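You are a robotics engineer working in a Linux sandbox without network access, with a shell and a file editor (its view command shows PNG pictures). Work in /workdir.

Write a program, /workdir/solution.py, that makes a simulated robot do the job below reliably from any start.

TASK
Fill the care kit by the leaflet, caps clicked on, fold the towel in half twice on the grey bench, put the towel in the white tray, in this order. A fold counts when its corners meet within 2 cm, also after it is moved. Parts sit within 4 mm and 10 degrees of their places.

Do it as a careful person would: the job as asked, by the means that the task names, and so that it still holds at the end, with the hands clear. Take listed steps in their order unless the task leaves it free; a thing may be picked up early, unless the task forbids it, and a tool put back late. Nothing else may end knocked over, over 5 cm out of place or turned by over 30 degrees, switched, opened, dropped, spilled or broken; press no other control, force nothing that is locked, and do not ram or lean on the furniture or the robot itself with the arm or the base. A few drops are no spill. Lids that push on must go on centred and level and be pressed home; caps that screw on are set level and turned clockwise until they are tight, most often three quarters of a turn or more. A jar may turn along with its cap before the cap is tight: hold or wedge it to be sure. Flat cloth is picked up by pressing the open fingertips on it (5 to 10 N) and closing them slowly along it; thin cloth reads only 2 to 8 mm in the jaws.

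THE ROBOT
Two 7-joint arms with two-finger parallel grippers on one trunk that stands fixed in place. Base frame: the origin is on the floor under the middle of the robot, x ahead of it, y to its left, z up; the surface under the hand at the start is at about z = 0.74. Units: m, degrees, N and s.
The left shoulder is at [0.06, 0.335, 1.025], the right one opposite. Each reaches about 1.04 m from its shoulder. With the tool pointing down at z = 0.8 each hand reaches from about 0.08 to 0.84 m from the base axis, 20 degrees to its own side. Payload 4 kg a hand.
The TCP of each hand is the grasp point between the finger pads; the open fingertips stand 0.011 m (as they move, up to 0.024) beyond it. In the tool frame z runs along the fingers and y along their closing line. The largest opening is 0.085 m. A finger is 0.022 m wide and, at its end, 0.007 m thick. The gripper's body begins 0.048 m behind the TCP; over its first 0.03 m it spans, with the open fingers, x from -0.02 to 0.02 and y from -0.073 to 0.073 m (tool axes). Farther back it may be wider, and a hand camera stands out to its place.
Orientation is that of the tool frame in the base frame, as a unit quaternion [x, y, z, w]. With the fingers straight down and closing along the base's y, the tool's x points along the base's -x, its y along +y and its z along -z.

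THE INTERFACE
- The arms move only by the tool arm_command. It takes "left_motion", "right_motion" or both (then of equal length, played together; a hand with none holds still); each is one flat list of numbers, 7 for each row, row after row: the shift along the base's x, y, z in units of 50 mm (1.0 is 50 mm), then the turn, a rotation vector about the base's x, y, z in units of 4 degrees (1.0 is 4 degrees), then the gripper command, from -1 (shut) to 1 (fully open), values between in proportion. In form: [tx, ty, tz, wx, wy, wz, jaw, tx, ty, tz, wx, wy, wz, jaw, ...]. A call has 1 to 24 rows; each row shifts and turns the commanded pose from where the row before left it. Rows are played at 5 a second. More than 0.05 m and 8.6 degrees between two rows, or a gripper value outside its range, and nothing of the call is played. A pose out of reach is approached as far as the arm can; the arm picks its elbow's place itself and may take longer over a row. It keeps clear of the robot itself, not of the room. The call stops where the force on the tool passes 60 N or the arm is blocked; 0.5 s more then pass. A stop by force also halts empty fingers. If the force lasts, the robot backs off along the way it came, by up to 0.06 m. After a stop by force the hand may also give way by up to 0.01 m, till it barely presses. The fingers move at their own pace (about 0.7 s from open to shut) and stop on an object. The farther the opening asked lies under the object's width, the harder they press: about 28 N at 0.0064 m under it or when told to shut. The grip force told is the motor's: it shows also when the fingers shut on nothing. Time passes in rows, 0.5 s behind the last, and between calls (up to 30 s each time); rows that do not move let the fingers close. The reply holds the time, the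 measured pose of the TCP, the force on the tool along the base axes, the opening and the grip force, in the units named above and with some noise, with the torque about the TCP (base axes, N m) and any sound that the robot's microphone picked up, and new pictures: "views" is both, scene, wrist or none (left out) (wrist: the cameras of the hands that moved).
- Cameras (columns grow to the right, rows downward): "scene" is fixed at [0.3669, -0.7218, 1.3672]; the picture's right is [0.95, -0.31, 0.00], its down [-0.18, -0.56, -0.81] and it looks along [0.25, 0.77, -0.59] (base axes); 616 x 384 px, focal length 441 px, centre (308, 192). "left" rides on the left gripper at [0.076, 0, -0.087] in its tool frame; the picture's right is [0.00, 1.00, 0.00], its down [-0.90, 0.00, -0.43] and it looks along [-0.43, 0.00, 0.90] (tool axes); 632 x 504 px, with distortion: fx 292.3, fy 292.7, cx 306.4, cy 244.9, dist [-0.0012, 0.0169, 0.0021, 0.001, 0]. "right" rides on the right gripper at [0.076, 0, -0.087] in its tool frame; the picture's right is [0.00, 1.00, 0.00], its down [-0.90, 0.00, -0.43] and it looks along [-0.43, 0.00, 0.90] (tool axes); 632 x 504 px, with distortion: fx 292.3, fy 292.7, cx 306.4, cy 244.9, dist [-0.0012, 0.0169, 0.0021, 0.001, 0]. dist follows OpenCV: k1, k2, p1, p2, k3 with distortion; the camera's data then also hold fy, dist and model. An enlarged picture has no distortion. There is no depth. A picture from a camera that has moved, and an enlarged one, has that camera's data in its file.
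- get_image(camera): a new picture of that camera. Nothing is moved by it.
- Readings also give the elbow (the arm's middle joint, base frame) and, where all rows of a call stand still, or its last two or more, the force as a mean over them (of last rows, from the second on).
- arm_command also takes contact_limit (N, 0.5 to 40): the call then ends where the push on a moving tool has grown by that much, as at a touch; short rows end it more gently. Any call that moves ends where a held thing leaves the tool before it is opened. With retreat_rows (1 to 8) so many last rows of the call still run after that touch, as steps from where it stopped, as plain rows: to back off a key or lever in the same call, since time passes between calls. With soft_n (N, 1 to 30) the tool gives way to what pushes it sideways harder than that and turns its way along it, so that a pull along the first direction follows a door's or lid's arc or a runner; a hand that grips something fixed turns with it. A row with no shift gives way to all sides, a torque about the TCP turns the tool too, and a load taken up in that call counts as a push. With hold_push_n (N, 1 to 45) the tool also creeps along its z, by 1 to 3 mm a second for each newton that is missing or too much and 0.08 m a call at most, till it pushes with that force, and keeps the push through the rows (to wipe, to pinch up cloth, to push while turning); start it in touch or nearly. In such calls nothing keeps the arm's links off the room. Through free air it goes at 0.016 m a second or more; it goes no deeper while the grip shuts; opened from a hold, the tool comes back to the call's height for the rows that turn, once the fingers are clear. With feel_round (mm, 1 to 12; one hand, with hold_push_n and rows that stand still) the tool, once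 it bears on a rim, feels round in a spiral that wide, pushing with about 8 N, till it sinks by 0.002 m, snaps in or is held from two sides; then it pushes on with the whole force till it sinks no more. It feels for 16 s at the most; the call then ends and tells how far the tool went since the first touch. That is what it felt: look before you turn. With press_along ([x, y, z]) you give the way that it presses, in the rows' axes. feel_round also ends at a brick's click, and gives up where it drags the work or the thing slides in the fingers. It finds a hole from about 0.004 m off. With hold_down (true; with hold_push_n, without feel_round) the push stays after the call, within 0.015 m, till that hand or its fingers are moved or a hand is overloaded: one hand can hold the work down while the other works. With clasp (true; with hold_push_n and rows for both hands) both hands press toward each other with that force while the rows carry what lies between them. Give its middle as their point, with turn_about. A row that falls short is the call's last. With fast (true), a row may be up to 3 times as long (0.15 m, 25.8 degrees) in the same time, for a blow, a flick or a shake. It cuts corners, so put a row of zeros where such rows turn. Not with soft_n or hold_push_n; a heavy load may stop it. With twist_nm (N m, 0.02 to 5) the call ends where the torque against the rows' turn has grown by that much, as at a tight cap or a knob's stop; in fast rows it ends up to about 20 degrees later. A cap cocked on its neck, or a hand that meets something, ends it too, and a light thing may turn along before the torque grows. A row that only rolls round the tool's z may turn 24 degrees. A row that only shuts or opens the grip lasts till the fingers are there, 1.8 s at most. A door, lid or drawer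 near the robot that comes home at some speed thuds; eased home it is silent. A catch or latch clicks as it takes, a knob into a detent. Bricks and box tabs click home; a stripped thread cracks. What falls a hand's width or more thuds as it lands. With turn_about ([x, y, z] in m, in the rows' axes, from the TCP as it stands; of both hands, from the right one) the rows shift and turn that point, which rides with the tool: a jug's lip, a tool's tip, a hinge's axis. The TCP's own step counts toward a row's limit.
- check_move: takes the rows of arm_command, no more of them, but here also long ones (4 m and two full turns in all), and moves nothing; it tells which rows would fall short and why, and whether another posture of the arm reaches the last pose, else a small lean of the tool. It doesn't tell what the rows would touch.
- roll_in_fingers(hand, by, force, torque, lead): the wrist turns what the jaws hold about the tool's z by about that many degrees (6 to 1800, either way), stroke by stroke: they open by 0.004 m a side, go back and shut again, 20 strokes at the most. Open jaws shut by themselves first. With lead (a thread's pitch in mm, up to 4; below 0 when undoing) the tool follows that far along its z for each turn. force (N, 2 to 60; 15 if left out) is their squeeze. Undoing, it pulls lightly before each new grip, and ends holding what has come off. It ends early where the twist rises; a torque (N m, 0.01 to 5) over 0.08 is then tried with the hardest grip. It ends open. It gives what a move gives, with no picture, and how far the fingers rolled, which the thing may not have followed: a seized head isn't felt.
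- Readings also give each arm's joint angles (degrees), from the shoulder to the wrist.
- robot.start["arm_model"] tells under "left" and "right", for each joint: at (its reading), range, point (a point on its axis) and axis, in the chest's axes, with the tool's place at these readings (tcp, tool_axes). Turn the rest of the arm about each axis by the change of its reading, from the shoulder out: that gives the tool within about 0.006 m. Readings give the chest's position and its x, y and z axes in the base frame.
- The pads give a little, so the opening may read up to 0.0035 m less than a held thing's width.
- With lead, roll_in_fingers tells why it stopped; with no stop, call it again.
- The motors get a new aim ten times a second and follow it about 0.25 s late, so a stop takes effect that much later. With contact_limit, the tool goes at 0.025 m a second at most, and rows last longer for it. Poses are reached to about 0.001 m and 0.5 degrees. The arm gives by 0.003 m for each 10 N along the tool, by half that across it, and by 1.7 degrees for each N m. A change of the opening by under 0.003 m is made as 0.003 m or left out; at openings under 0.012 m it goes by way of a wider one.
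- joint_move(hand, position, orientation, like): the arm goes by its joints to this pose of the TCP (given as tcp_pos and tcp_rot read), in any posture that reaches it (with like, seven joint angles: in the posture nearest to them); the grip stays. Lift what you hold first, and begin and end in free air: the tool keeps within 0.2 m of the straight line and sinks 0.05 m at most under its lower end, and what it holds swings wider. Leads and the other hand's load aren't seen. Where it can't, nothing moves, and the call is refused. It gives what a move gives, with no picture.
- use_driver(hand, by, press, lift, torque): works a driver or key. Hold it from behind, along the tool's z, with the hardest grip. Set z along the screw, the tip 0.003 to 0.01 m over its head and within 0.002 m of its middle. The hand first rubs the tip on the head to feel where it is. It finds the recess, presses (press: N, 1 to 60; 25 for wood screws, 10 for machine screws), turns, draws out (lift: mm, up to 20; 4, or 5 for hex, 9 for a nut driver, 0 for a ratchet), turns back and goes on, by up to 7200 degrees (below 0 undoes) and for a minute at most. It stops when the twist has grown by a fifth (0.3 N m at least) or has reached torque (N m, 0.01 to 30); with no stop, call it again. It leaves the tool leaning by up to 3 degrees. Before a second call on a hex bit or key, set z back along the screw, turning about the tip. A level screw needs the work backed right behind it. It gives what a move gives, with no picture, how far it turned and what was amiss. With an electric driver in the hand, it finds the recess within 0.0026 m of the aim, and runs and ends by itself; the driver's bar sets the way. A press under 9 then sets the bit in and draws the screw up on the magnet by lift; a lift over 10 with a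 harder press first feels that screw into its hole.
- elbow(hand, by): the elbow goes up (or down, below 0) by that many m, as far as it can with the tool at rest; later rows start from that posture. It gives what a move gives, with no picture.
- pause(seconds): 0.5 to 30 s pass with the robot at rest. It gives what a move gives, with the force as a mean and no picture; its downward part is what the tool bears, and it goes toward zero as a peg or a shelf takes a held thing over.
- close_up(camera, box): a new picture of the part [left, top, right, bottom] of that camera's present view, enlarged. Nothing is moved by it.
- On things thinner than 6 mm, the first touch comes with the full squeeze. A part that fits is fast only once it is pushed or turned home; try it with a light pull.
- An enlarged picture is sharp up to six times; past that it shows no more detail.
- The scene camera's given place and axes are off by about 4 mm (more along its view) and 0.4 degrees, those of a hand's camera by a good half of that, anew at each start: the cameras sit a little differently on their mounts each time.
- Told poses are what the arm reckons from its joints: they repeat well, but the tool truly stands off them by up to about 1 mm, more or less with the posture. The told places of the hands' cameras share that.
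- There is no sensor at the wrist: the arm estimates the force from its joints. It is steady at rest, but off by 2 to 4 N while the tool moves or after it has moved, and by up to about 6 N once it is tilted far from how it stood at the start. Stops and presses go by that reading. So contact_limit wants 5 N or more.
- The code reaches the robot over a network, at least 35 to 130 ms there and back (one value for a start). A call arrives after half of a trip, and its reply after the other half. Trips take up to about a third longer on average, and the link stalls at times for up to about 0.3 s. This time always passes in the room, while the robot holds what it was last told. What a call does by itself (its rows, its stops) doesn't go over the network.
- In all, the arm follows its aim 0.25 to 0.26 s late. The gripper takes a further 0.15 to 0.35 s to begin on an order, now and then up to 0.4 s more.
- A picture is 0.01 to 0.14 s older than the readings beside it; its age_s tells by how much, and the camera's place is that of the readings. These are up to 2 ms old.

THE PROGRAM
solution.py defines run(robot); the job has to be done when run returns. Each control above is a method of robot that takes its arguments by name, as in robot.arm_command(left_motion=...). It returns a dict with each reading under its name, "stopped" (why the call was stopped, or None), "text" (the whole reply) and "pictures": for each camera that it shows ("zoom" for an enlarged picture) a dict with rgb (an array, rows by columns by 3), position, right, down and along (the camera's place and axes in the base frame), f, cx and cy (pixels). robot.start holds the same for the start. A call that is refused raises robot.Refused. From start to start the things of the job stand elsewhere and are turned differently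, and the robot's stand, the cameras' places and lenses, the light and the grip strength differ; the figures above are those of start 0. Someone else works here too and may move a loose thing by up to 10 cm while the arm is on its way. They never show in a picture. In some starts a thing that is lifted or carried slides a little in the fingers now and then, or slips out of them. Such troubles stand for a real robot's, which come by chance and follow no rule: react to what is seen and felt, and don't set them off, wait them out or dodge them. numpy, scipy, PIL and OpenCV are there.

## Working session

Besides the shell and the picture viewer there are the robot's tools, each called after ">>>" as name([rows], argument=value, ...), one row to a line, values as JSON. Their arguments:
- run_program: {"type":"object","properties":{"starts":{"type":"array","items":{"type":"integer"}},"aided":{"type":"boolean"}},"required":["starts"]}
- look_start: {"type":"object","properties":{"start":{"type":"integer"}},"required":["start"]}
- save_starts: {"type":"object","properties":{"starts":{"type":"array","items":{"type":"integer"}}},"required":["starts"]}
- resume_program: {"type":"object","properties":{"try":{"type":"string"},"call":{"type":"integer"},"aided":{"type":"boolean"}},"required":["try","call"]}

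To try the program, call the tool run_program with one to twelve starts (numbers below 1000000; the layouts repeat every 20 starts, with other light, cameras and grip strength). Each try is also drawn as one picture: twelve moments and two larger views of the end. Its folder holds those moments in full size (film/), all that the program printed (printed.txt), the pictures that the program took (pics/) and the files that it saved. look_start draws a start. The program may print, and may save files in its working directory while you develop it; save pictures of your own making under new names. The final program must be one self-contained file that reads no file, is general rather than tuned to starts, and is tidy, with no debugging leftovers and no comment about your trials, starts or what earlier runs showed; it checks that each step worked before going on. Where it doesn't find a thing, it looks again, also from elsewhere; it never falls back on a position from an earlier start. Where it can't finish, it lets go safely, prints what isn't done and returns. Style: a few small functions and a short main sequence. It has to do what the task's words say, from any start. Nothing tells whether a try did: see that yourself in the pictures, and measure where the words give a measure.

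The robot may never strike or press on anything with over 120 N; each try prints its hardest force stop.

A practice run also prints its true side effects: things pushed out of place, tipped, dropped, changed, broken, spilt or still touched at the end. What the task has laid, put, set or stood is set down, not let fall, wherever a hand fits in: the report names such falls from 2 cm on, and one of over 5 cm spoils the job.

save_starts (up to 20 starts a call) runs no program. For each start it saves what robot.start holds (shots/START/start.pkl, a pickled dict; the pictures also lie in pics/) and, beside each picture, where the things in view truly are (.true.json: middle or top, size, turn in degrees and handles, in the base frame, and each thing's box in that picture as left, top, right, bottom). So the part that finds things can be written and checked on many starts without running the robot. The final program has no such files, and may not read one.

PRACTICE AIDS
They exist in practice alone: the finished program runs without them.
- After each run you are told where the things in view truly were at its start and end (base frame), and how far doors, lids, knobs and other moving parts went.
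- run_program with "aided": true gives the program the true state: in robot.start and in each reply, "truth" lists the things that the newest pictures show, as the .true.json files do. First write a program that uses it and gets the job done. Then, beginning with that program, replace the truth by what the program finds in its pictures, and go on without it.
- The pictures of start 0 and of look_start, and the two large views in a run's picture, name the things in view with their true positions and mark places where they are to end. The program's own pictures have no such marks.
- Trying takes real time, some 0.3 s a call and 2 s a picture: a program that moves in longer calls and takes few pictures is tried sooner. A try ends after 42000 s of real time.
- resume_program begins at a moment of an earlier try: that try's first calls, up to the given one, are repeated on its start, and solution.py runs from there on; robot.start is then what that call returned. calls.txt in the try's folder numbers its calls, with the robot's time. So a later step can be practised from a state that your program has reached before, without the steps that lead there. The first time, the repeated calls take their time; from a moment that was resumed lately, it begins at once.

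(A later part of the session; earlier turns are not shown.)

```bash
cd /workdir && sed -n 260,500p src/d_fold.py; cat exp_towel9.py; cat dev.py
```

```text
        tip = at_height(corner.point(0.03, -0.017), BENCH_Z + 0.035)

        def round_tip(back, *shifts):
            p = face_pose("right", tip, 0.0, corner.angle, 0.0, 55, -65, back)
            return [changed(p, tip + rotation(p).apply(np.add([AHEAD, 0.0, DEPTH], shift)) - fingertip(p), opening=0.07) for shift in shifts]

        wait, *views = eased("right", lambda back: round_tip(back, (0.03, 0.0, -0.13), (-0.01, 0.025, -0.07), (-0.01, -0.025, -0.07)))
        arms.move({"left": changed(pinch, 0.08 * UP), "right": wait}, step=0.05)
        self.sweep(self.press({"left": pinch}, PRESS), 0.0, {"left": -1.0})
        self.carry({"left": lifted})
        pictures, pixels = [], []
        for view in views:
            arms.go("right", view, step=0.025, rest=2, views="wrist")
            self.note("flank")
            wide = arms.seen("right")
            pictures.append(arms.close_up("right", wide, tip, 0.055))
            pixels.append(lowest_point(pictures[-1], bench_colour(wide), tip, 0.05))
        expected, (tip, miss) = tip, triangulate(pictures, pixels, tip)
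        print("   flank", ((tip - expected) * 1000).round().tolist(), round(miss * 1000, 1))
        self.cheat("flank", tip)
        if miss > 0.004 or np.linalg.norm(tip - expected) > 0.05 or tip[2] < BENCH_Z + 0.01:
            raise Spoilt("no corner hangs from the left hand")
        before, grip = eased("right", lambda back: round_tip(back, (0.0, 0.0, -0.05), (0.0, 0.0, 0.0)))
        arms.go("right", before, grip, step=0.015, rest=1, contact_limit=15)
        arms.go("right", changed(grip, opening=0.0), rest=1)
        self.note("rightgrip")
        self.let_go(["left"], 0.04)
        self.carry({"right": easy_face_pose("right", corner.point(AHEAD - 0.01, DEPTH + 0.01), 0.022, corner.angle)})

    # ------------------------------------------------------------ spreading

    def raised(self, hold, centre, angle):
        """The way up from two pinches to where the towel hangs free."""
        top = np.array([self.front + 0.08, self.spot[1]])
        return [hold.poses(centre + share * (top - centre), angle + share * (90 - angle), up)
                for share, up in ((0.3, 0.16), (0.65, 0.26))] + [hold.hanging(*top, hold.length + 0.047)]

    def approach(self, hold, centre, angle):
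        """The way to just above two pinches."""
        poses = hold.poses(centre, angle, 0.1, BITE)
        return {h: within_reach(h, changed(p, at_height(0.03 * SIDE[h] * heading(angle), 0.08))) for h, p in poses.items()}, poses

    def choose_grip(self, options, skip):
        """The best pair of tips that the hands can take and lay out, after skipping so many."""
        usable = []
        for worth, grip in options[:12]:
            centre, angle, span, _ = grip.line()
            hold = Pinches(centre, angle, span, self.spot)
            ok = self.arms.reaches(*self.approach(hold, centre, angle), hold.poses(centre, angle, 0.0, BITE), *self.raised(hold, centre, angle))
            print("option", round(worth, 2), (centre * 1000).round().tolist(), round(angle), round(span, 3), hold.turn, ok)
            usable += [(grip, hold)] * ok
            if len(usable) > skip:
                break
        if not usable:
            raise Failed("the towel shows no edge that the hands can take")
        return usable[-1]

    def comb(self, hold):
        """Pull the hanging towel taut between the hands, and draw it onto the bench over the front edge."""
        arms, y, top = self.arms, self.spot[1], hold.length + 0.047
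        self.note("lifted")
        before = hold.span - np.linalg.norm(fingertip(arms.pose["left"]) - fingertip(arms.pose["right"]))
        hold.span += 0.12
        arms.move(hold.hanging(self.front + 0.08, y, top), step=0.005, contact_limit=5)
        hold.span = before + np.linalg.norm(fingertip(arms.pose["left"]) - fingertip(arms.pose["right"])) - 0.005
        print("span", round(hold.span, 3))
        self.carry(hold.hanging(self.front + 0.06, y, top))
        self.carry(*[hold.hanging(self.front + x, y, up) for x, up in ((-0.035, top - 0.02), (-0.035, top - 0.11), (0.12, 0.09))],
                   hold.hanging(self.spot[0] - TOWEL_SIDE / 2 + hold.length - 0.015, y, 0.055), rest=1)
        self.note("drawn")

    def lay_out(self, grip, hold):
        """Pinch the towel up by two tips, comb it and let go. The inner fingers keep their place as they shut."""
        arms = self.arms
        above, near = self.approach(hold, *grip.line()[:2])
        arms.move(above, step=0.05)
        for hand in HANDS:
            arms.untwist(hand)
        arms.move(near, step=0.05, rest=2, views="wrist")
        grip.ends = {h: t.quality > 0.1 and self.tip_near(arms.seen(h), t.place, t.inward, 0.015) or t for h, t in grip.ends.items()}
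        centre, angle, hold.span, inward = grip.line()
        poses = self.press(hold.poses(centre, angle, PLY / 2, BITE, inward * np.degrees(PLY / BITE)), PRESS)
        self.note("pressed")
        self.sweep(poses, 0.0, {h: np.round(rotation(p).apply([0.0, 1.0, 0.0])[:2] @ inward * 0.7) for h, p in poses.items()})
        self.note("shut")
        hold.span -= 0.008
        self.carry(hold.poses(centre + inward * BITE / 2, angle, 0.04), speed=0.02)
        self.carry(*self.raised(hold, centre, angle), speed=0.04)
        self.comb(hold)
        self.glide(hold.hanging(arms.pose["left"][0] + 0.02, self.spot[1], 0.005), rest=1)
        self.let_go(HANDS, 0.06)

    def spread(self, centre):
        """Lay the towel out till its near edge is clean. Returns that edge's corners."""
        best, stalled, combed = 0.0, 0, False
        for _ in range(4):
            points, area = self.locate(centre)
            self.note(f"look area {area:.4f}")
            centre, best, stalled = self.spot, max(best, area), 0 if area > best + 0.003 or area > 0.078 else stalled + 1
            found = [t for t in tips(points) if t.place[0] > self.front + 0.003 and t.place[1] < self.left - 0.003]
            print([((t.place * 1000).round().tolist(), round(t.angle), round(float(t.quality), 2)) for t in found if t.angle < 125])
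            options = ranked(points, found, combed)
            for worth, grip in options:
                if worth > 3 and grip.way > 0 and abs(grip.line()[1] - 90) < 30 and self.cheat("ready", True):
                    return [Corner(h, t.place, bearing(t.inward) + SIDE[h] * 45) for h, t in grip.ends.items()]
            try:
                self.lay_out(*self.choose_grip(options, stalled // 2 % 2))
                combed = True
            except Spoilt as trouble:
                print("SPOILT", trouble)
                self.put_down()
                combed = False
        raise Failed("the towel could not be spread out")

    # ------------------------------------------------------------ folding

    def take_edge(self, left, right):
        """Take the near corners by their faces, and lift the towel. The left corner is first
        pushed out over the edge and back, which unrolls it."""
        arms = self.arms
        x = max(left.place[0], 0.31, self.front + 0.05)
        goal = Corner("left", np.array([x, self.left - 0.005]), 0.0)
        self.slide(left, 1, (x, self.left + 0.033), goal.place)
        self.take_right(self.find(Corner("right", goal.place + right.place - left.place, right.angle), 0.09))
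        left = self.find(goal, 0.07)
        self.cheat("right off", None)
        x, y = max(left.place[0], 0.31, self.front + 0.04), self.left + OVERHANG
        self.slide(left, 1, (x, y), right=easy_face_pose("right", np.array([x + AHEAD, y - TOWEL_SIDE + 0.045]), 0.022, 0.0))
        self.take_left(x + AHEAD + 0.002)
        self.cheat("left off", None)
        hold = Faces()
        ends = [fingertip(arms.pose[h])[:2] for h in HANDS]
        centre, angle, top = np.mean(ends, axis=0), bearing(ends[0] - ends[1]), np.array([self.front + 0.08, self.spot[1]])
        self.carry(hold.poses(centre, angle, 0.04, 0.0), rest=1, views="wrist")
        self.note("held")
        self.carry(*[hold.poses(centre + share * (top - centre), angle + share * (90 - angle), up, turned)
                     for share, up, turned in ((0.3, 0.16, 0.8), (1.0, hold.length + 0.047, 1.0))], speed=0.04)
        return hold

    def first_fold(self, hold):
        """Lay the far edge, which the hands hold, onto the near one. It stops short by what it creeps on when it is let go."""
        arms = self.arms
        near = {h: fingertip(arms.pose[h])[:2] + (0.035 - hold.length) * X + SIDE[h] * 0.01 * Y for h in HANDS}
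        radius, hold.span = TOWEL_SIDE / 2 - AHEAD, TOWEL_SIDE - 2 * DEPTH - 0.008

        def arc(turn):
            left, right = near["left"] + 0.011 * X, near["right"] + 0.004 * X
            ahead = AHEAD + radius * (1 + heading(turn)[0])
            return hold.poses((left + right) / 2 - ahead * across(unit(left - right)), bearing(left - right),
                              0.011 + 0.7 * radius * heading(turn)[1], np.interp(turn, [75, 170], [1.0, 0.0]))

        for turns, reach in (((45, 60, 75, 90), 0.05), ((105, 120, 135), 0.03), ((150, 165), 0.009)):
            self.carry(*map(arc, turns), rest=1, views="wrist")
            self.note("arc")
            seen = {h: self.tip_near(arms.seen(h), near[h], unit(X - SIDE[h] * Y), reach) for h in HANDS}
            near = self.cheat("near", {h: seen[h].place if seen[h] else near[h] for h in HANDS})
        self.carry(arc(180), speed=0.01, rest=1, views="wrist")
        self.note("landed")
        self.withdraw(SIDE)

    def second_fold(self, ahead=0.04):
        """Push the left end over the bench's edge, grip it there and lay it onto the right end. Returns the corners' place."""
        arms = self.arms
        points, area = self.look(self.spot - 0.075 * X, 0.3)
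        corners = quad(points)
        self.note("FOLD1")
        print("quad", (corners * 1000).round().tolist(), np.round(cv2.minAreaRect((points * 1000).astype(np.float32))[1]), round(area, 4))
        angle = bearing(corners[0] - corners[1]) - 90
        left = self.find(Corner("left", corners[0], angle), 0.03)
        end = np.array([left.place[0], self.left + OVERHANG])
        self.slide(Corner("left", left.place, angle), 2, end)
        self.take_left(end[0] + ahead)
        start, near = fingertip(arms.pose["left"])[:2], end - (TOWEL_SIDE - 0.008) * Y

        def arc(turn):
            angle = bearing(end - near) - 90
            goal = Corner("right", near, angle).point(ahead, DEPTH + 0.002)
            return {"left": face_pose("left", start + (goal - start) * (1 - heading(turn)[0]) / 2, 0.014 + 0.105 * heading(turn)[1],
                                      angle * turn / 180, 0.0, np.clip(90 - turn, -40, FLAT))}

        for turns, reach in ((range(15, 106, 15), 0.06), ((120, 135, 150), 0.03)):
            self.carry(*map(arc, turns), rest=1, views="wrist")
            self.note("arc2")
            seen = self.tip_near(arms.seen("left"), near, unit(X + Y), reach)
            near = self.cheat("stack", seen.place + [0.002, 0.003] if seen else near)
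        self.carry(arc(165), arc(180), speed=0.012, rest=1, views="wrist")
        self.note("over")
        self.withdraw({"left": -1.0})
        return near

    def pick_folded(self, near):
        """Turn the folded towel's corners out over the left edge, lift it by them and pass it to the right hand."""
        arms, ahead = self.arms, 0.053
        corners = self.find(Corner("right", near, 0.0), 0.03)
        self.note("FOLD2")
        self.smooth("left", corners, 0.0)
        corners = self.find(corners, 0.03)
        x = max(corners.place[0], self.front + 0.05)
        self.slide(Corner("left", corners.place, corners.angle + 90), 4, (x, self.left + OVERHANG))
        self.take_left(x + ahead)
        start, top = fingertip(arms.pose["left"])[:2], np.array([max(0.4, self.front + 0.12), self.left - 0.22])
        self.carry(*[{"left": face_pose("left", start + share * (top - start), up, 0.0, 0.0, tilt, roll)}
                     for share, up, tilt, roll in ((0.1, 0.08, 55, 20), (0.35, 0.19, 45, 70), (1.0, 0.29, 45, 90))], speed=0.03)
        grip = face_pose("right", top, 0.29, 0.0, 0.0, 45, 90)
        grip = changed(grip, rotation(grip).apply([0.004, 0.0, DEPTH + 0.008 - ahead]))
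        arms.go("right", changed(grip, rotation(grip).apply(-0.07 * UP), opening=0.06), step=0.05, rest=1, views="wrist")
        self.note("offered")
        arms.go("right", changed(grip, opening=0.06), step=0.02, rest=1)
        arms.go("right", grip, rest=1, views="wrist")
        self.note("both")
        if not self.gripping("right"):
            raise Spoilt("the right hand missed the towel")
        self.let_go(["left"], 0.03)
        arms.go("left", changed(arms.pose["left"], 0.08 * np.r_[Y, 0.0]))
        self.note("passed")

    def lay_in(self, tray):
        """Lay the towel that hangs in the right hand into the tray's empty part, the hand clear of the foam's side."""
        arms, centre = self.arms, from_frame(tray, POCKET)
        easy = easy_yaw("right", centre)
        ways = [laying_way(centre, easy - 157 + wrap(tray[2] + side - easy + 157)) for side in (0, 90, -90)]

        def strain(way):
            poses = [goal["right"] for goal in way]
            return max(abs(stretch("right", p) - 0.48) for p in poses) + max(abs(p[3] - easy) for p in poses) / 1500

        print("ways", [round(strain(way), 2) for way in ways])
        way = next((way for way in sorted(ways, key=strain) if arms.reaches(*way) or print("   way", arms.checked[:300])), None)
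        if way is None:
            raise Spoilt("the tray is out of reach")
        self.carry(way[0], speed=0.03, rest=2)
        self.note("overtray")
        self.carry(*way[1:], speed=0.018, rest=1)
        self.note("laid")
        self.withdraw({"right": -1.0}, 0.016)
import sys; sys.path.insert(0,'/workdir')
import os, sol, dev, json, pickle, glob
from sol import *
dev.install(sol)
CFG={}
def corners(self):
    t=dev.truth(self.arms.reply,'towel') or dev.PICS.get('truth')
    return np.array(t['own_corners'])
def nearest(self,p):
    c=corners(self); return c[np.linalg.norm(c-p,axis=1).argmin()]
def in_tool(p,c): return rotation(p).inv().apply(c-fingertip(p))
def cheat(self,what,value):
    arms=self.arms; c=corners(self)
    if what=='ready':
        return CFG['v']!='D' or CFG['passes']>=2
    if what=='flank':
        dev.log('   flank err',((value-nearest(self,value))*1000).round().tolist())
    if what.endswith(' off'):
        h=what.split()[0]; p=arms.pose[h]; q=in_tool(p,nearest(self,fingertip(p)))
        dev.log('   ',what,(q*1000).round().tolist())
    if what=='near':
        held=[np.linalg.norm(c-fingertip(arms.pose[h]),axis=1).argmin() for h in HANDS]
        if not hasattr(self,'low'): self.low=[k for k in range(4) if k not in held][:2]
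        b=c[self.low]; b=b[np.argsort(-b[:,1])]
        dev.log('   near err',[((value[h]-b[k,:2])*1000).round().tolist() for k,h in enumerate(HANDS)])
    if what=='stack':
        b=c[np.argsort(c[:,1])[:2]]; m=b[:,:2].mean(axis=0)
        dev.log('   stack err',((value-m)*1000).round().tolist())
    return value
Towel.cheat=cheat
# tag: (hand whose fingertips are of interest, hand cameras to enlarge)
SHOTS={'pressed':('left',[]),'shut':('left',[]),'lifted':('left',[]),'smoothed':(None,[]),'flank':(None,[]),'rightgrip':('right',[]),'under':('left',['left']),'FOLD1':(None,[]),
       'landed':('right',['left','right']),'over':('left',['left']),'offered':('left',['right','left']),'both':('left',['right']),
       'overtray':('right',[]),'laid':('right',[]),'off':(None,[]),'find':(None,[]),'arc':(None,[]),'arc2':(None,[]),'drawn':('right',[]),'passed':('right',[])}
def note(self,tag):
    dev.note(self,tag)
    if tag not in SHOTS: return
    arms=self.arms; who,cams=SHOTS[tag]; pics={h:p for h,p in (arms.reply.get('pictures') or {}).items() if h in HANDS}; zoom={}
    point=fingertip(arms.pose[who]) if who else corners(self).mean(axis=0)
    if who or tag in('off','smoothed'):
        zoom['scene']=arms.close_up('scene',arms.robot.start['pictures']['scene'],point-0.02*UP,0.09 if tag in('pressed','shut','lifted') else 0.16 if who else 0.2)
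    for h in cams:
        if h in pics:
            k=nearest(self,fingertip(arms.pose[h]) if tag not in('flank','offered') else point-0.05*UP)
            zoom[h]=arms.close_up(h,arms.seen(h),k,0.055)
    if tag in('find',):
        for h in pics:
            c=corners(self); c=c[c[:,2]<0.775]
            if not len(c): continue
            ref=fingertip(arms.pose[h])
            if tag=='arc2': k=c[c[:,1].argmin()]
            elif tag=='arc': k=c[(c[:,1]*SIDE[h]).argmax()]
            else: k=c[np.linalg.norm(project(arms.seen(h),c)-[316,150],axis=1).argmin()] if tag=='find' else c[np.linalg.norm(c-ref,axis=1).argmin()]
            zoom[h]=arms.close_up(h,arms.seen(h),k,0.05)
    n=len(glob.glob('snap_*.pkl'))
    pickle.dump(dict(tag=tag,t=arms.reply['t'],wide={h:remounted(p,arms.mount[h]) for h,p in pics.items()},zoom=zoom,corners=corners(self),pose={h:p.copy() for h,p in arms.pose.items()}),open(f'snap_{n:02d}_{tag}.pkl','wb'))
Towel.note=note
real_lay_out=Towel.lay_out
def lay_out(self,grip,hold):
    CFG['passes']+=1; v=CFG['v']
    if CFG['passes']>1: grip.inset={'left':0.056,'right':0.056}
    elif v=='C': grip.inset={'left':0.046,'right':0.026}
    elif v=='B':
        grip.inset={'left':0.024,'right':0.026}; angle=grip.line()[1]
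        yaw=225+(bearing(grip.ends['left'].inward)-225+90)%180-90; hold.turn['left']=yaw-angle; poses=hold.poses; dev.log('straddle yaw',yaw)
        def radial(centre,angle,up,opening=0.,tilt=(0.,0.)):
            d=poses(centre,angle,up,opening,tilt); lean=0 if opening else tilt-np.clip((0.19-hold.span)*160,0,15)*heading(angle)
            d['left']=hold.leant('left',hold.point('left',centre,angle),up,angle+hold.turn['left'],lean+np.zeros(2),0.056 if opening else 0.); return d
        hold.poses=radial; hold.room=0.2
    hold.span=grip.line()[2]
    real_lay_out(self,grip,hold)
Towel.lay_out=lay_out
def run(robot):
    arms=Arms(robot); s=dev.start_no(); dev.watch(robot,arms); dev.count_pics(robot); arms.mount['scene']=np.zeros(6)
    kit=Kit(arms); tw=Towel(arms); CFG.update(v=STARTS.get(s,os.environ.get('V','B')),passes=0)
    try:
        sol.print=lambda *a:None
        if KIT: kit.fill()
        else: kit.survey_tray()
        dev.log('KIT done',arms.reply['t'],CFG); tw.survey_bench(); t0=arms.reply['t']; sol.print=dev.log
        centre=np.array([tw.front+0.25,tw.left-0.25])
        for cycle in range(2):
            tw.__dict__.pop('low',None)
            try:
                hold=tw.take_edge(*tw.spread(centre))
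                tw.comb(hold); tw.first_fold(hold)
                near=tw.second_fold()
                tw.pick_folded(near)
                tw.lay_in(kit.tray)
                break
            except Spoilt as e:
                dev.log('SPOILT',e); tw.put_down(); centre=tw.spot
                if arms.reply['t']-t0>130: break
        tw.note('END')
    except Failed as e: dev.log('FAILED',e)
    except robot.Refused as e: dev.log('REFUSED',e)
KIT=True
STARTS={60:'B',68:'B',63:'B',71:'B',61:'C',70:'C',73:'C',66:'C',62:'D',65:'D',87:'D',79:'D'}
import time, json, glob, os, sys, numpy as np, cv2
T0=time.time()
LOG=open('log.txt','a') if 'runs/' in os.getcwd() else sys.stdout
def log(*a):
    print(*a,file=LOG,flush=True)
def truth(r,name,key='centre'):
    for x in r.get('truth') or []:
        if x['name']==name and key in x: return x
def note(self,tag):
    r=self.arms.reply; t=truth(r,'towel')
    log(f"{tag:10s} t{r['t']:.1f} real{time.time()-T0:.0f} stop={str(r['stopped'])[:40]}",*[f"|{h[0]} {np.round(r[h+'_tcp_pos'],3).tolist()} F{r[h+'_force']} w{r[h+'_gripper_width']*1000:.1f}" for h in('left','right')])
    if t: log('     ',(np.array(t['own_corners'])*1000-[0,0,740]).round().astype(int).tolist(),t['lies_open'],t['top_z'])
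def loadpic(f):
    d=json.load(open(f[:-4]+'.json')); d={k:(np.array(v) if isinstance(v,list) else v) for k,v in d.items()}
    d['rgb']=cv2.imread(f)[:,:,::-1].copy(); return d
def start_no():
    return int(os.getcwd().split('start')[-1])
BENCH={0:(.748,-.236),1:(.648,-.286),2:(.698,-.336),3:(.748,-.336),4:(.698,-.286),5:(.598,-.336),6:(.748,-.186),7:(.798,-.386),8:(.598,-.336),9:(.748,-.236),10:(.598,-.386),11:(.598,-.386),12:(.598,-.336),13:(.698,-.336),14:(.698,-.286),15:(.648,-.336),16:(.748,-.336),17:(.748,-.236),18:(.648,-.186),19:(.648,-.286)}
def install(sol):
    sol.print=log
    if hasattr(sol,'Towel'): sol.Towel.note=note
    if hasattr(sol,'Kit'): sol.Kit.note=kitnote
    play=sol.Arms.play
    def p(self,paths,**o):
        why=play(self,paths,**o)
        if why and 'as was asked' not in why:
            log('!!',why,{h:np.round(v[-1],3).tolist() for h,v in paths.items()}); (lambda *a: None)('!!',[l for l in self.reply['text'].split('\n') if not any(k in l for k in('chest','torque','elbow:','grip','tcp_rot'))])
        return why
    sol.Arms.play=p
def watch(robot,arms):
    """log every call with a sound, and things that moved while not held (aided only)"""
    TR={t['name']:t for t in robot.start.get('truth') or [] if 'centre' in t}; HELD={}
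    cmd=robot.arm_command; JL=open('joints.jsonl','a')
    def arm_command(**k):
        r=cmd(**k)
        JL.write(json.dumps({'t':r['t'],'stop':r['stopped'],'opt':{a:b for a,b in k.items() if 'motion' not in a},'rows':max(len(v) for a,v in k.items() if 'motion' in a)//7,**{h:{'p':r[h+'_tcp_pos'],'q':r[h+'_tcp_rot'],'j':r[h+'_joint angles'],'e':r[h+'_elbow'],'f':r[h+'_force'],'w':r[h+'_gripper_width']} for h in('left','right') if h+'_motion' in k},'text':r['text'].split('\n')[:2]})+'\n'); JL.flush()
        snd=[l for l in r['text'].split('\n') if 'heard' in l]
        if snd: log('   ',snd,r['t'])
        for t in r.get('truth') or []:
            if 'centre' not in t or t['name']=='towel': continue
            old=TR.get(t['name']); TR[t['name']]=t; n=t['name']
            rel=np.subtract(t['centre'],r['right_tcp_pos'])
            if np.linalg.norm(rel[:2])<0.012 and r['right_grip_force']>8: TR[n]=None
            elif old and np.linalg.norm(np.subtract(old['centre'],t['centre']))>0.003: log('  MOVED',n,old['centre'],t['centre'],old['yaw'],t['yaw'],t['tilt'],'t',r['t'],'tcp',r['right_tcp_pos'])
        return r
    robot.arm_command=arm_command

def kitnote(self,part,shift):
    import kd,sol
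    r=self.arms.reply; a=truth(r,kd.NAMES[part.name])
    if not a: return
    if part.onto: b=np.array(truth(r,kd.NAMES[part.onto])['centre'][:2])
    else: return log('  true tilt',a['tilt'])
    R=sol.rotation(self.arms.pose['right']).inv()
    log('  aimerr',(R.apply(sol.at_height(shift[:2]-(b-a['centre'][:2]),0.))*1000).round(1)[:2].tolist(),a['tilt'])

PICS={}
def count_pics(robot):
    """keep the newest truth, so that pictures can be paired with it"""
    for name in('arm_command','get_image','close_up'):
        def wrap(f):
            def g(**k):
                r=f(**k)
                if r.get('pictures'): PICS.update(r['pictures']); PICS['truth']=truth(r,'towel') or PICS.get('truth')
                return r
            return g
        setattr(robot,name,wrap(getattr(robot,name)))
def snap(arms,tag,hand,corner,out):
    import pickle
    n=len(glob.glob('snap_*.pkl'))
    pickle.dump(dict(tag=tag,hand=hand,corner=corner,out=out,wide=PICS[hand],zoom=PICS['zoom'],truth=truth(arms.reply,'towel')),open(f'snap_{n:02d}.pkl','wb'))
```

```bash
cd /workdir && cat pe.py; python3 pe.py 047 2>&1 | head -60; cat z2.py; cat k10.py
```

```text
"""pair errors at the stages"""
import sys,glob,pickle,numpy as np,itertools
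for d in sorted(glob.glob(f'runs/{sys.argv[1]}_start*')):
    out=[]; k=0
    for f in sorted(glob.glob(d+'/snap_*.pkl')):
        tag=f.split('_')[-1][:-4]
        if tag not in('off','landed','over','passed','laid','offered'): continue
        c=pickle.load(open(f,'rb'))['corners']*1000
        if tag=='landed': k=1
        if tag=='over': k=2
        if k==1:
            i=np.argsort(c[:,1]); a=lambda p:(lambda q:(c[q[1]]-c[q[0]]).round().astype(int).tolist())(sorted(p,key=lambda j:c[j,2]))
            out.append(f"{tag} L{a(i[2:])} R{a(i[:2])}")
        elif k==2:
            m=max(np.linalg.norm(a-b) for a,b in itertools.combinations(c,2)); m2=max(np.linalg.norm((a-b)[:2]) for a,b in itertools.combinations(c,2))
            out.append(f"{tag} {m:.0f}/{m2:.0f}")
    print(d.split('_')[-1],' | '.join(out).replace(', ',','))
start60 landed L[22,-7,27] R[43,14,26] | off L[22,-2,9] R[39,5,2] | over 46/38 | off 38/38 | offered 307/75 | passed 337/111 | laid 228/226 | off 236/230
start61 
start62 
start63 landed L[-3,-3,25] R[19,3,18] | off L[-13,3,16] R[-17,6,7] | over 42/34 | off 28/21 | offered 48/48 | passed 292/112 | laid 131/129 | off 145/145
start65 
start66 
start68 landed L[19,-1,28] R[4,11,20] | off L[4,6,3] R[0,5,3] | over 22/16 | off 15/14 | offered 278/119 | passed 296/139 | laid 230/214 | off 231/223
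start70 
start71 
start73 
start79 
start87 
"""z2.py ncols width  RUN_start:tag:cam[:w] ...  (tag may be regex; cam scene/left/right; w = wide picture)"""
import sys,glob,pickle,re,numpy as np,cv2
from sol import project
cols,W=int(sys.argv[1]),int(sys.argv[2]); tiles=[]
for a in sys.argv[3:]:
    run,tag,cams,*w=a.split(':')
    r,ss=run.split('_')
    for s in ss.split(','):
      for f in sorted(glob.glob(f'runs/{r}_start{s}/snap_*.pkl')):
        name=f.split('snap_')[-1][:-4]
        if not re.fullmatch(r'(\d+_)?('+tag+')(_\\w+)?',name): continue
        d=pickle.load(open(f,'rb'))
        for cam in cams.split(','):
            p=d['wide' if w else 'zoom'].get(cam)
            if p is None: continue
            im=p['rgb'][:,:,::-1].copy(); k=W/im.shape[1]; im=cv2.resize(im,(W,int(W*0.8)),interpolation=cv2.INTER_AREA); ky=im.shape[0]/p['rgb'].shape[0]
            for j,(u,v) in enumerate(project(p,d['corners'])):
                if abs(u)<5000 and abs(v)<5000: cv2.circle(im,(int(u*k),int(v*ky)),2,[(0,0,255),(0,255,0),(255,0,0),(255,0,255)][j],-1)
            cv2.putText(im,f'{s} {name} {cam[0]}',(3,12),0,0.42,(0,0,0),3); cv2.putText(im,f'{s} {name} {cam[0]}',(3,12),0,0.42,(255,255,255),1)
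            tiles.append(im)
while len(tiles)%cols: tiles.append(tiles[0]*0)
cv2.imwrite('viz/a.png',np.vstack([np.hstack(tiles[i:i+cols]) for i in range(0,len(tiles),cols)]))
print(len(tiles))
"""offline check of the first survey: k10.py RUN.. ; error of each part against the truth"""
import sys,glob,os,json,pickle,sol,kd
from sol import *
from dev import loadpic
sol.print=lambda *a:W.append(a) if a[0].startswith('  found') else None
def one(d):
    global W; W=[]
    s=int(d.split('start')[-1]); fs=sorted(glob.glob(d+'/pics/*_right.png'))[1:7]
    pics=[loadpic(f) for f in fs]; tray=next(t for t in map(find_tray,pics) if t is not None)
    tray,mount,share=fit_edges(tray_edges,pics,tray,np.zeros(6),0.012)
    class A: pass
    k=Kit(A()); k.tray=tray; k.survey_tray=lambda:[remounted(p,mount) for p in pics[:N]]; k.survey()
    rel={n:(to_frame(tray,f)*1000).round().astype(int).tolist() for n,f in k.loose.items()}
    T={'mist bottle':(60,4),'blower':(-54,3),'dropper':(-60,-57),'swab tube':(7,4),'brush':(60,-58),'grease pot':(0,-58),'purple cap':(27,-114),'orange lid':(-20,-114),'green cap':(67,-114),'blue cap':(-67,-114)}
    bad=[n for n in T if n not in rel or np.linalg.norm(np.subtract(rel[n],T[n]))>6]
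    return s,round(share,2),bad,' '.join(f"{w[1].split()[-1][:3]}{w[2][0]:.2f}/{max(w[2][1:],default=0):.2f}" for w in W).replace('0.','.')
N=int(sys.argv[1])
from multiprocessing import Pool
with Pool(2) as P:
    for r in P.imap(one,[d for run in sys.argv[2:] for d in sorted(glob.glob(f'runs/{run}_start*'))]): print(*r)
```

```bash
cd /workdir && python3 pe.py 045 2>&1 | head -70; ls runs/047_start68 | head -80; python3 - <<'E'
import json,glob
f=glob.glob('shots/0/pics/*scene*.true.json')[0]
d=json.load(open(f))
for t in (d if isinstance(d,list) else d.get('things',[])):
    if t.get('name')=='towel': print(t)
E
```

```text
start40 landed L[0,-2,22] R[6,2,20] | off L[-12,-5,3] R[0,-3,1] | over 37/22 | off 19/15 | offered 27/27 | passed 14/10 | laid 14/13 | off 23/18
start41 landed L[4,-3,16] R[3,8,18] | off L[-11,-19,3] R[1,-1,1] | over 40/25 | off 24/16 | offered 26/25 | passed 19/9 | laid 19/16 | off 24/18
start42 landed L[2,0,23] R[4,-2,21] | off L[-10,-7,13] R[-2,9,0] | over 39/26 | off 29/21 | offered 23/21 | passed 276/120 | laid 94/90 | off 102/102
start43 landed L[0,-1,24] R[6,-1,19] | off L[-5,-3,13] R[1,1,2] | over 43/29 | off 24/17 | offered 22/19 | passed 10/2 | laid 9/8 | off 23/18
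start45 
start48 
start50 
start53 landed L[-8,2,28] R[-6,-2,1] | off L[-25,1,7] R[6,0,0] | over 43/34 | off 34/32 | offered 58/49 | passed 60/54
start57 landed L[4,-8,31] R[-8,7,0] | off L[-1,3,7] R[-9,7,0] | over 40/28 | off 27/22 | offered 36/33 | passed 23/19 | laid 24/24 | off 28/27
start58 
start67 landed L[1,-7,29] R[3,14,33] | off L[-10,-7,3] R[-3,1,9] | over 49/30 | off 27/23 | offered 30/29 | passed 20/16
start72 
calls.txt
film
film.png
joints.jsonl
log.txt
pics
printed.txt
snap_00_pressed.pkl
snap_01_shut.pkl
snap_02_lifted.pkl
snap_03_drawn.pkl
snap_04_find.pkl
snap_05_flank.pkl
snap_06_flank.pkl
snap_07_rightgrip.pkl
snap_08_find.pkl
snap_09_under.pkl
snap_10_lifted.pkl
snap_11_drawn.pkl
snap_12_arc.pkl
snap_13_arc.pkl
snap_14_arc.pkl
snap_15_landed.pkl
snap_16_off.pkl
snap_17_FOLD1.pkl
snap_18_find.pkl
snap_19_under.pkl
snap_20_arc2.pkl
snap_21_arc2.pkl
snap_22_over.pkl
snap_23_off.pkl
snap_24_find.pkl
snap_25_smoothed.pkl
snap_26_find.pkl
snap_27_under.pkl
snap_28_offered.pkl
snap_29_both.pkl
snap_30_passed.pkl
snap_31_overtray.pkl
snap_32_laid.pkl
snap_33_off.pkl
solution.py
{'name': 'towel', 'centre': [0.605, 0.154, 0.766], 'corners': [[0.508, 0.09, 0.741], [0.703, 0.076, 0.751], [0.689, 0.229, 0.753], [0.571, 0.236, 0.742]], 'top_z': 0.833, 'own_corners': [[0.695, 0.095, 0.742], [0.683, 0.203, 0.741], [0.529, 0.182, 0.741], [0.552, 0.093, 0.741]], 'lies_open': 0.29, 'box': [241, 149, 310, 202]}
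```

```bash
cd /workdir && python3 - <<'E'
import glob,pickle,numpy as np
from sol import *
for r in ('045_start40','045_start41','045_start43','045_start57','047_start68'):
    print(r)
    for f in sorted(glob.glob(f'runs/{r}/snap_*.pkl')):
        tag=f.split('_')[-1][:-4]
        if tag not in('off','over','passed','laid','offered','smoothed'): continue
        d=pickle.load(open(f,'rb')); c=d['corners']*1000
        if np.ptp(c[:,:2],axis=0).max()>120 and tag=='off': continue
        print('  ',tag,(c-[*c[:,:2].mean(axis=0),740 if tag in('off','over','laid','smoothed') else c[:,2].mean()]).round().astype(int).tolist())
E
python3 z2.py 4 400 '045_40,43:laid|off|passed:scene'
```

```text
045_start40
   over [[-6, 0, 1], [12, 8, 32], [0, -4, 11], [-6, -4, 2]]
   off [[-2, 2, 1], [10, 3, 15], [-4, -3, 3], [-3, -1, 2]]
   offered [[-8, 9, -2], [12, -9, -7], [-1, 0, 5], [-2, 0, 3]]
   passed [[-2, 4, -2], [1, -6, -7], [1, 1, 5], [-1, 1, 3]]
   laid [[3, 2, 25], [-1, -9, 31], [-1, 4, 35], [-1, 3, 32]]
   off [[3, 4, 5], [5, -11, 20], [-3, 4, 8], [-6, 3, 5]]
045_start41
   over [[-2, -4, 2], [3, 16, 36], [-2, -8, 8], [0, -4, 3]]
   off [[-1, -1, 2], [2, 10, 23], [-2, -6, 7], [0, -2, 3]]
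   offered [[-11, 2, -1], [14, -1, -6], [5, 2, 8], [-7, -3, 0]]
   passed [[-1, -4, -9], [1, 2, -2], [1, 6, 8], [-1, -4, 2]]
   laid [[2, -6, 25], [2, 0, 30], [-2, 8, 36], [-3, -2, 32]]
   off [[-5, -8, 14], [11, -3, 31], [0, 9, 29], [-7, 1, 16]]
045_start43
   over [[-6, -7, 3], [11, 16, 35], [0, -1, 19], [-4, -7, 4]]
   off [[-5, -1, 1], [11, 6, 18], [-3, -3, 4], [-3, -1, 3]]
   offered [[-6, 0, 3], [13, 1, -9], [-3, -1, 3], [-4, 1, 3]]
   passed [[-1, 0, 2], [1, 0, -8], [1, -1, 2], [0, 0, 2]]
   laid [[-1, -2, 31], [4, 4, 27], [0, -1, 33], [-2, 0, 31]]
   off [[-4, -6, 6], [7, 8, 21], [-1, -1, 9], [-3, -2, 7]]
045_start57
   over [[0, -8, 1], [3, 20, 30], [6, -8, 8], [-8, -4, 1]]
   off [[2, -6, 1], [4, 14, 18], [0, -8, 2], [-6, -1, 1]]
   offered [[-14, -5, 2], [18, 7, -14], [0, -5, 8], [-4, 3, 4]]
   passed [[-2, -10, -11], [2, 9, -6], [3, -3, 9], [-3, 5, 7]]
   laid [[7, -14, 27], [6, 8, 23], [-6, 2, 37], [-6, 6, 29]]
   off [[0, -14, 18], [15, 9, 25], [-9, 0, 19], [-7, 5, 14]]
047_start68
   over [[2, -7, 4], [-1, 9, 19], [-3, 0, 20], [1, -2, 5]]
   off [[2, -5, 3], [-1, 9, 7], [-3, -4, 5], [1, 0, 3]]
   smoothed [[4, -5, 2], [-4, 10, 6], [-2, -4, 5], [3, 0, 3]]
   offered [[-62, 56, -187], [32, -17, 64], [16, -18, 65], [14, -22, 57]]
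   passed [[-30, 93, -189], [12, -27, 72], [10, -40, 72], [8, -25, 44]]
   laid [[-148, 41, -51], [48, -26, 26], [58, -13, 34], [42, -2, 9]]
12
```

View /workdir/viz/a.png

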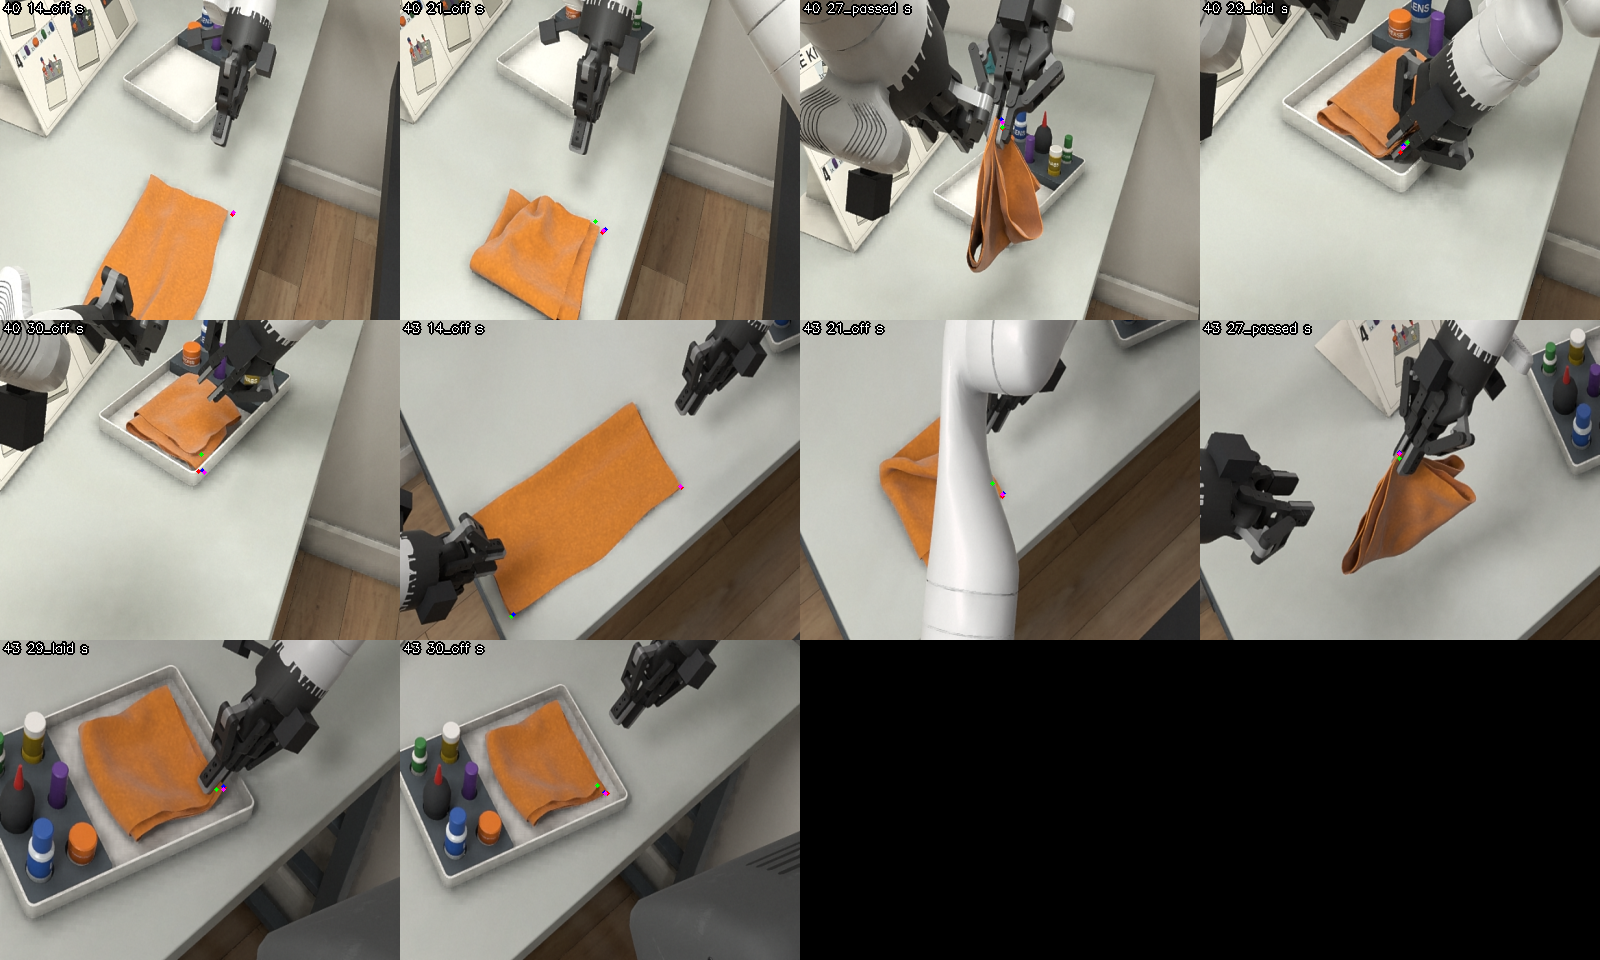

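```bash
cd /workdir && python3 - <<'E'
import glob,re,numpy as np,ast
for r in ('045_start40','045_start41','045_start43','045_start57','045_start67','047_start68','047_start60','047_start63'):
    L=open(f'runs/{r}/log.txt').read().split('\n'); out=[]
    for i,l in enumerate(L):
        tag=l.split(' ')[0]
        if tag in('look','drawn') and L[i+1].strip().startswith('[['):
            c=np.array(ast.literal_eval(L[i+1].strip().split(']]')[0]+']]'))
            a=0.5*np.sum(c[:,0]*np.roll(c[:,1],-1)-c[:,1]*np.roll(c[:,0],-1))
            out.append(f"{tag} {a/1e6:+.3f}")
    print(r,out)
E
python3 z2.py 5 320 '045_40,43,57:over:left' '047_68,60,63:over:left' '045_40,43,57:landed:left' '047_68,60,63:landed:left' '047_68,60,63:shut:scene'
```

```text
045_start40 ['look +0.015', 'drawn +0.049', 'look +0.048', 'drawn -0.064']
045_start41 ['look +0.014', 'drawn +0.048', 'look +0.055', 'drawn -0.066']
045_start43 ['look +0.014', 'drawn +0.050', 'look +0.057', 'drawn -0.059']
045_start57 ['look +0.014', 'drawn +0.045', 'look +0.047', 'drawn -0.055']
045_start67 ['look +0.014', 'drawn +0.039', 'look +0.041', 'drawn -0.065', 'look -0.084', 'drawn +0.065']
047_start68 ['look +0.014', 'drawn +0.045', 'look +0.048', 'drawn -0.067']
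047_start60 ['look +0.015', 'drawn +0.045', 'look +0.055', 'drawn -0.065']
047_start63 ['look +0.014', 'drawn +0.039', 'look +0.044', 'drawn -0.062']
15
```

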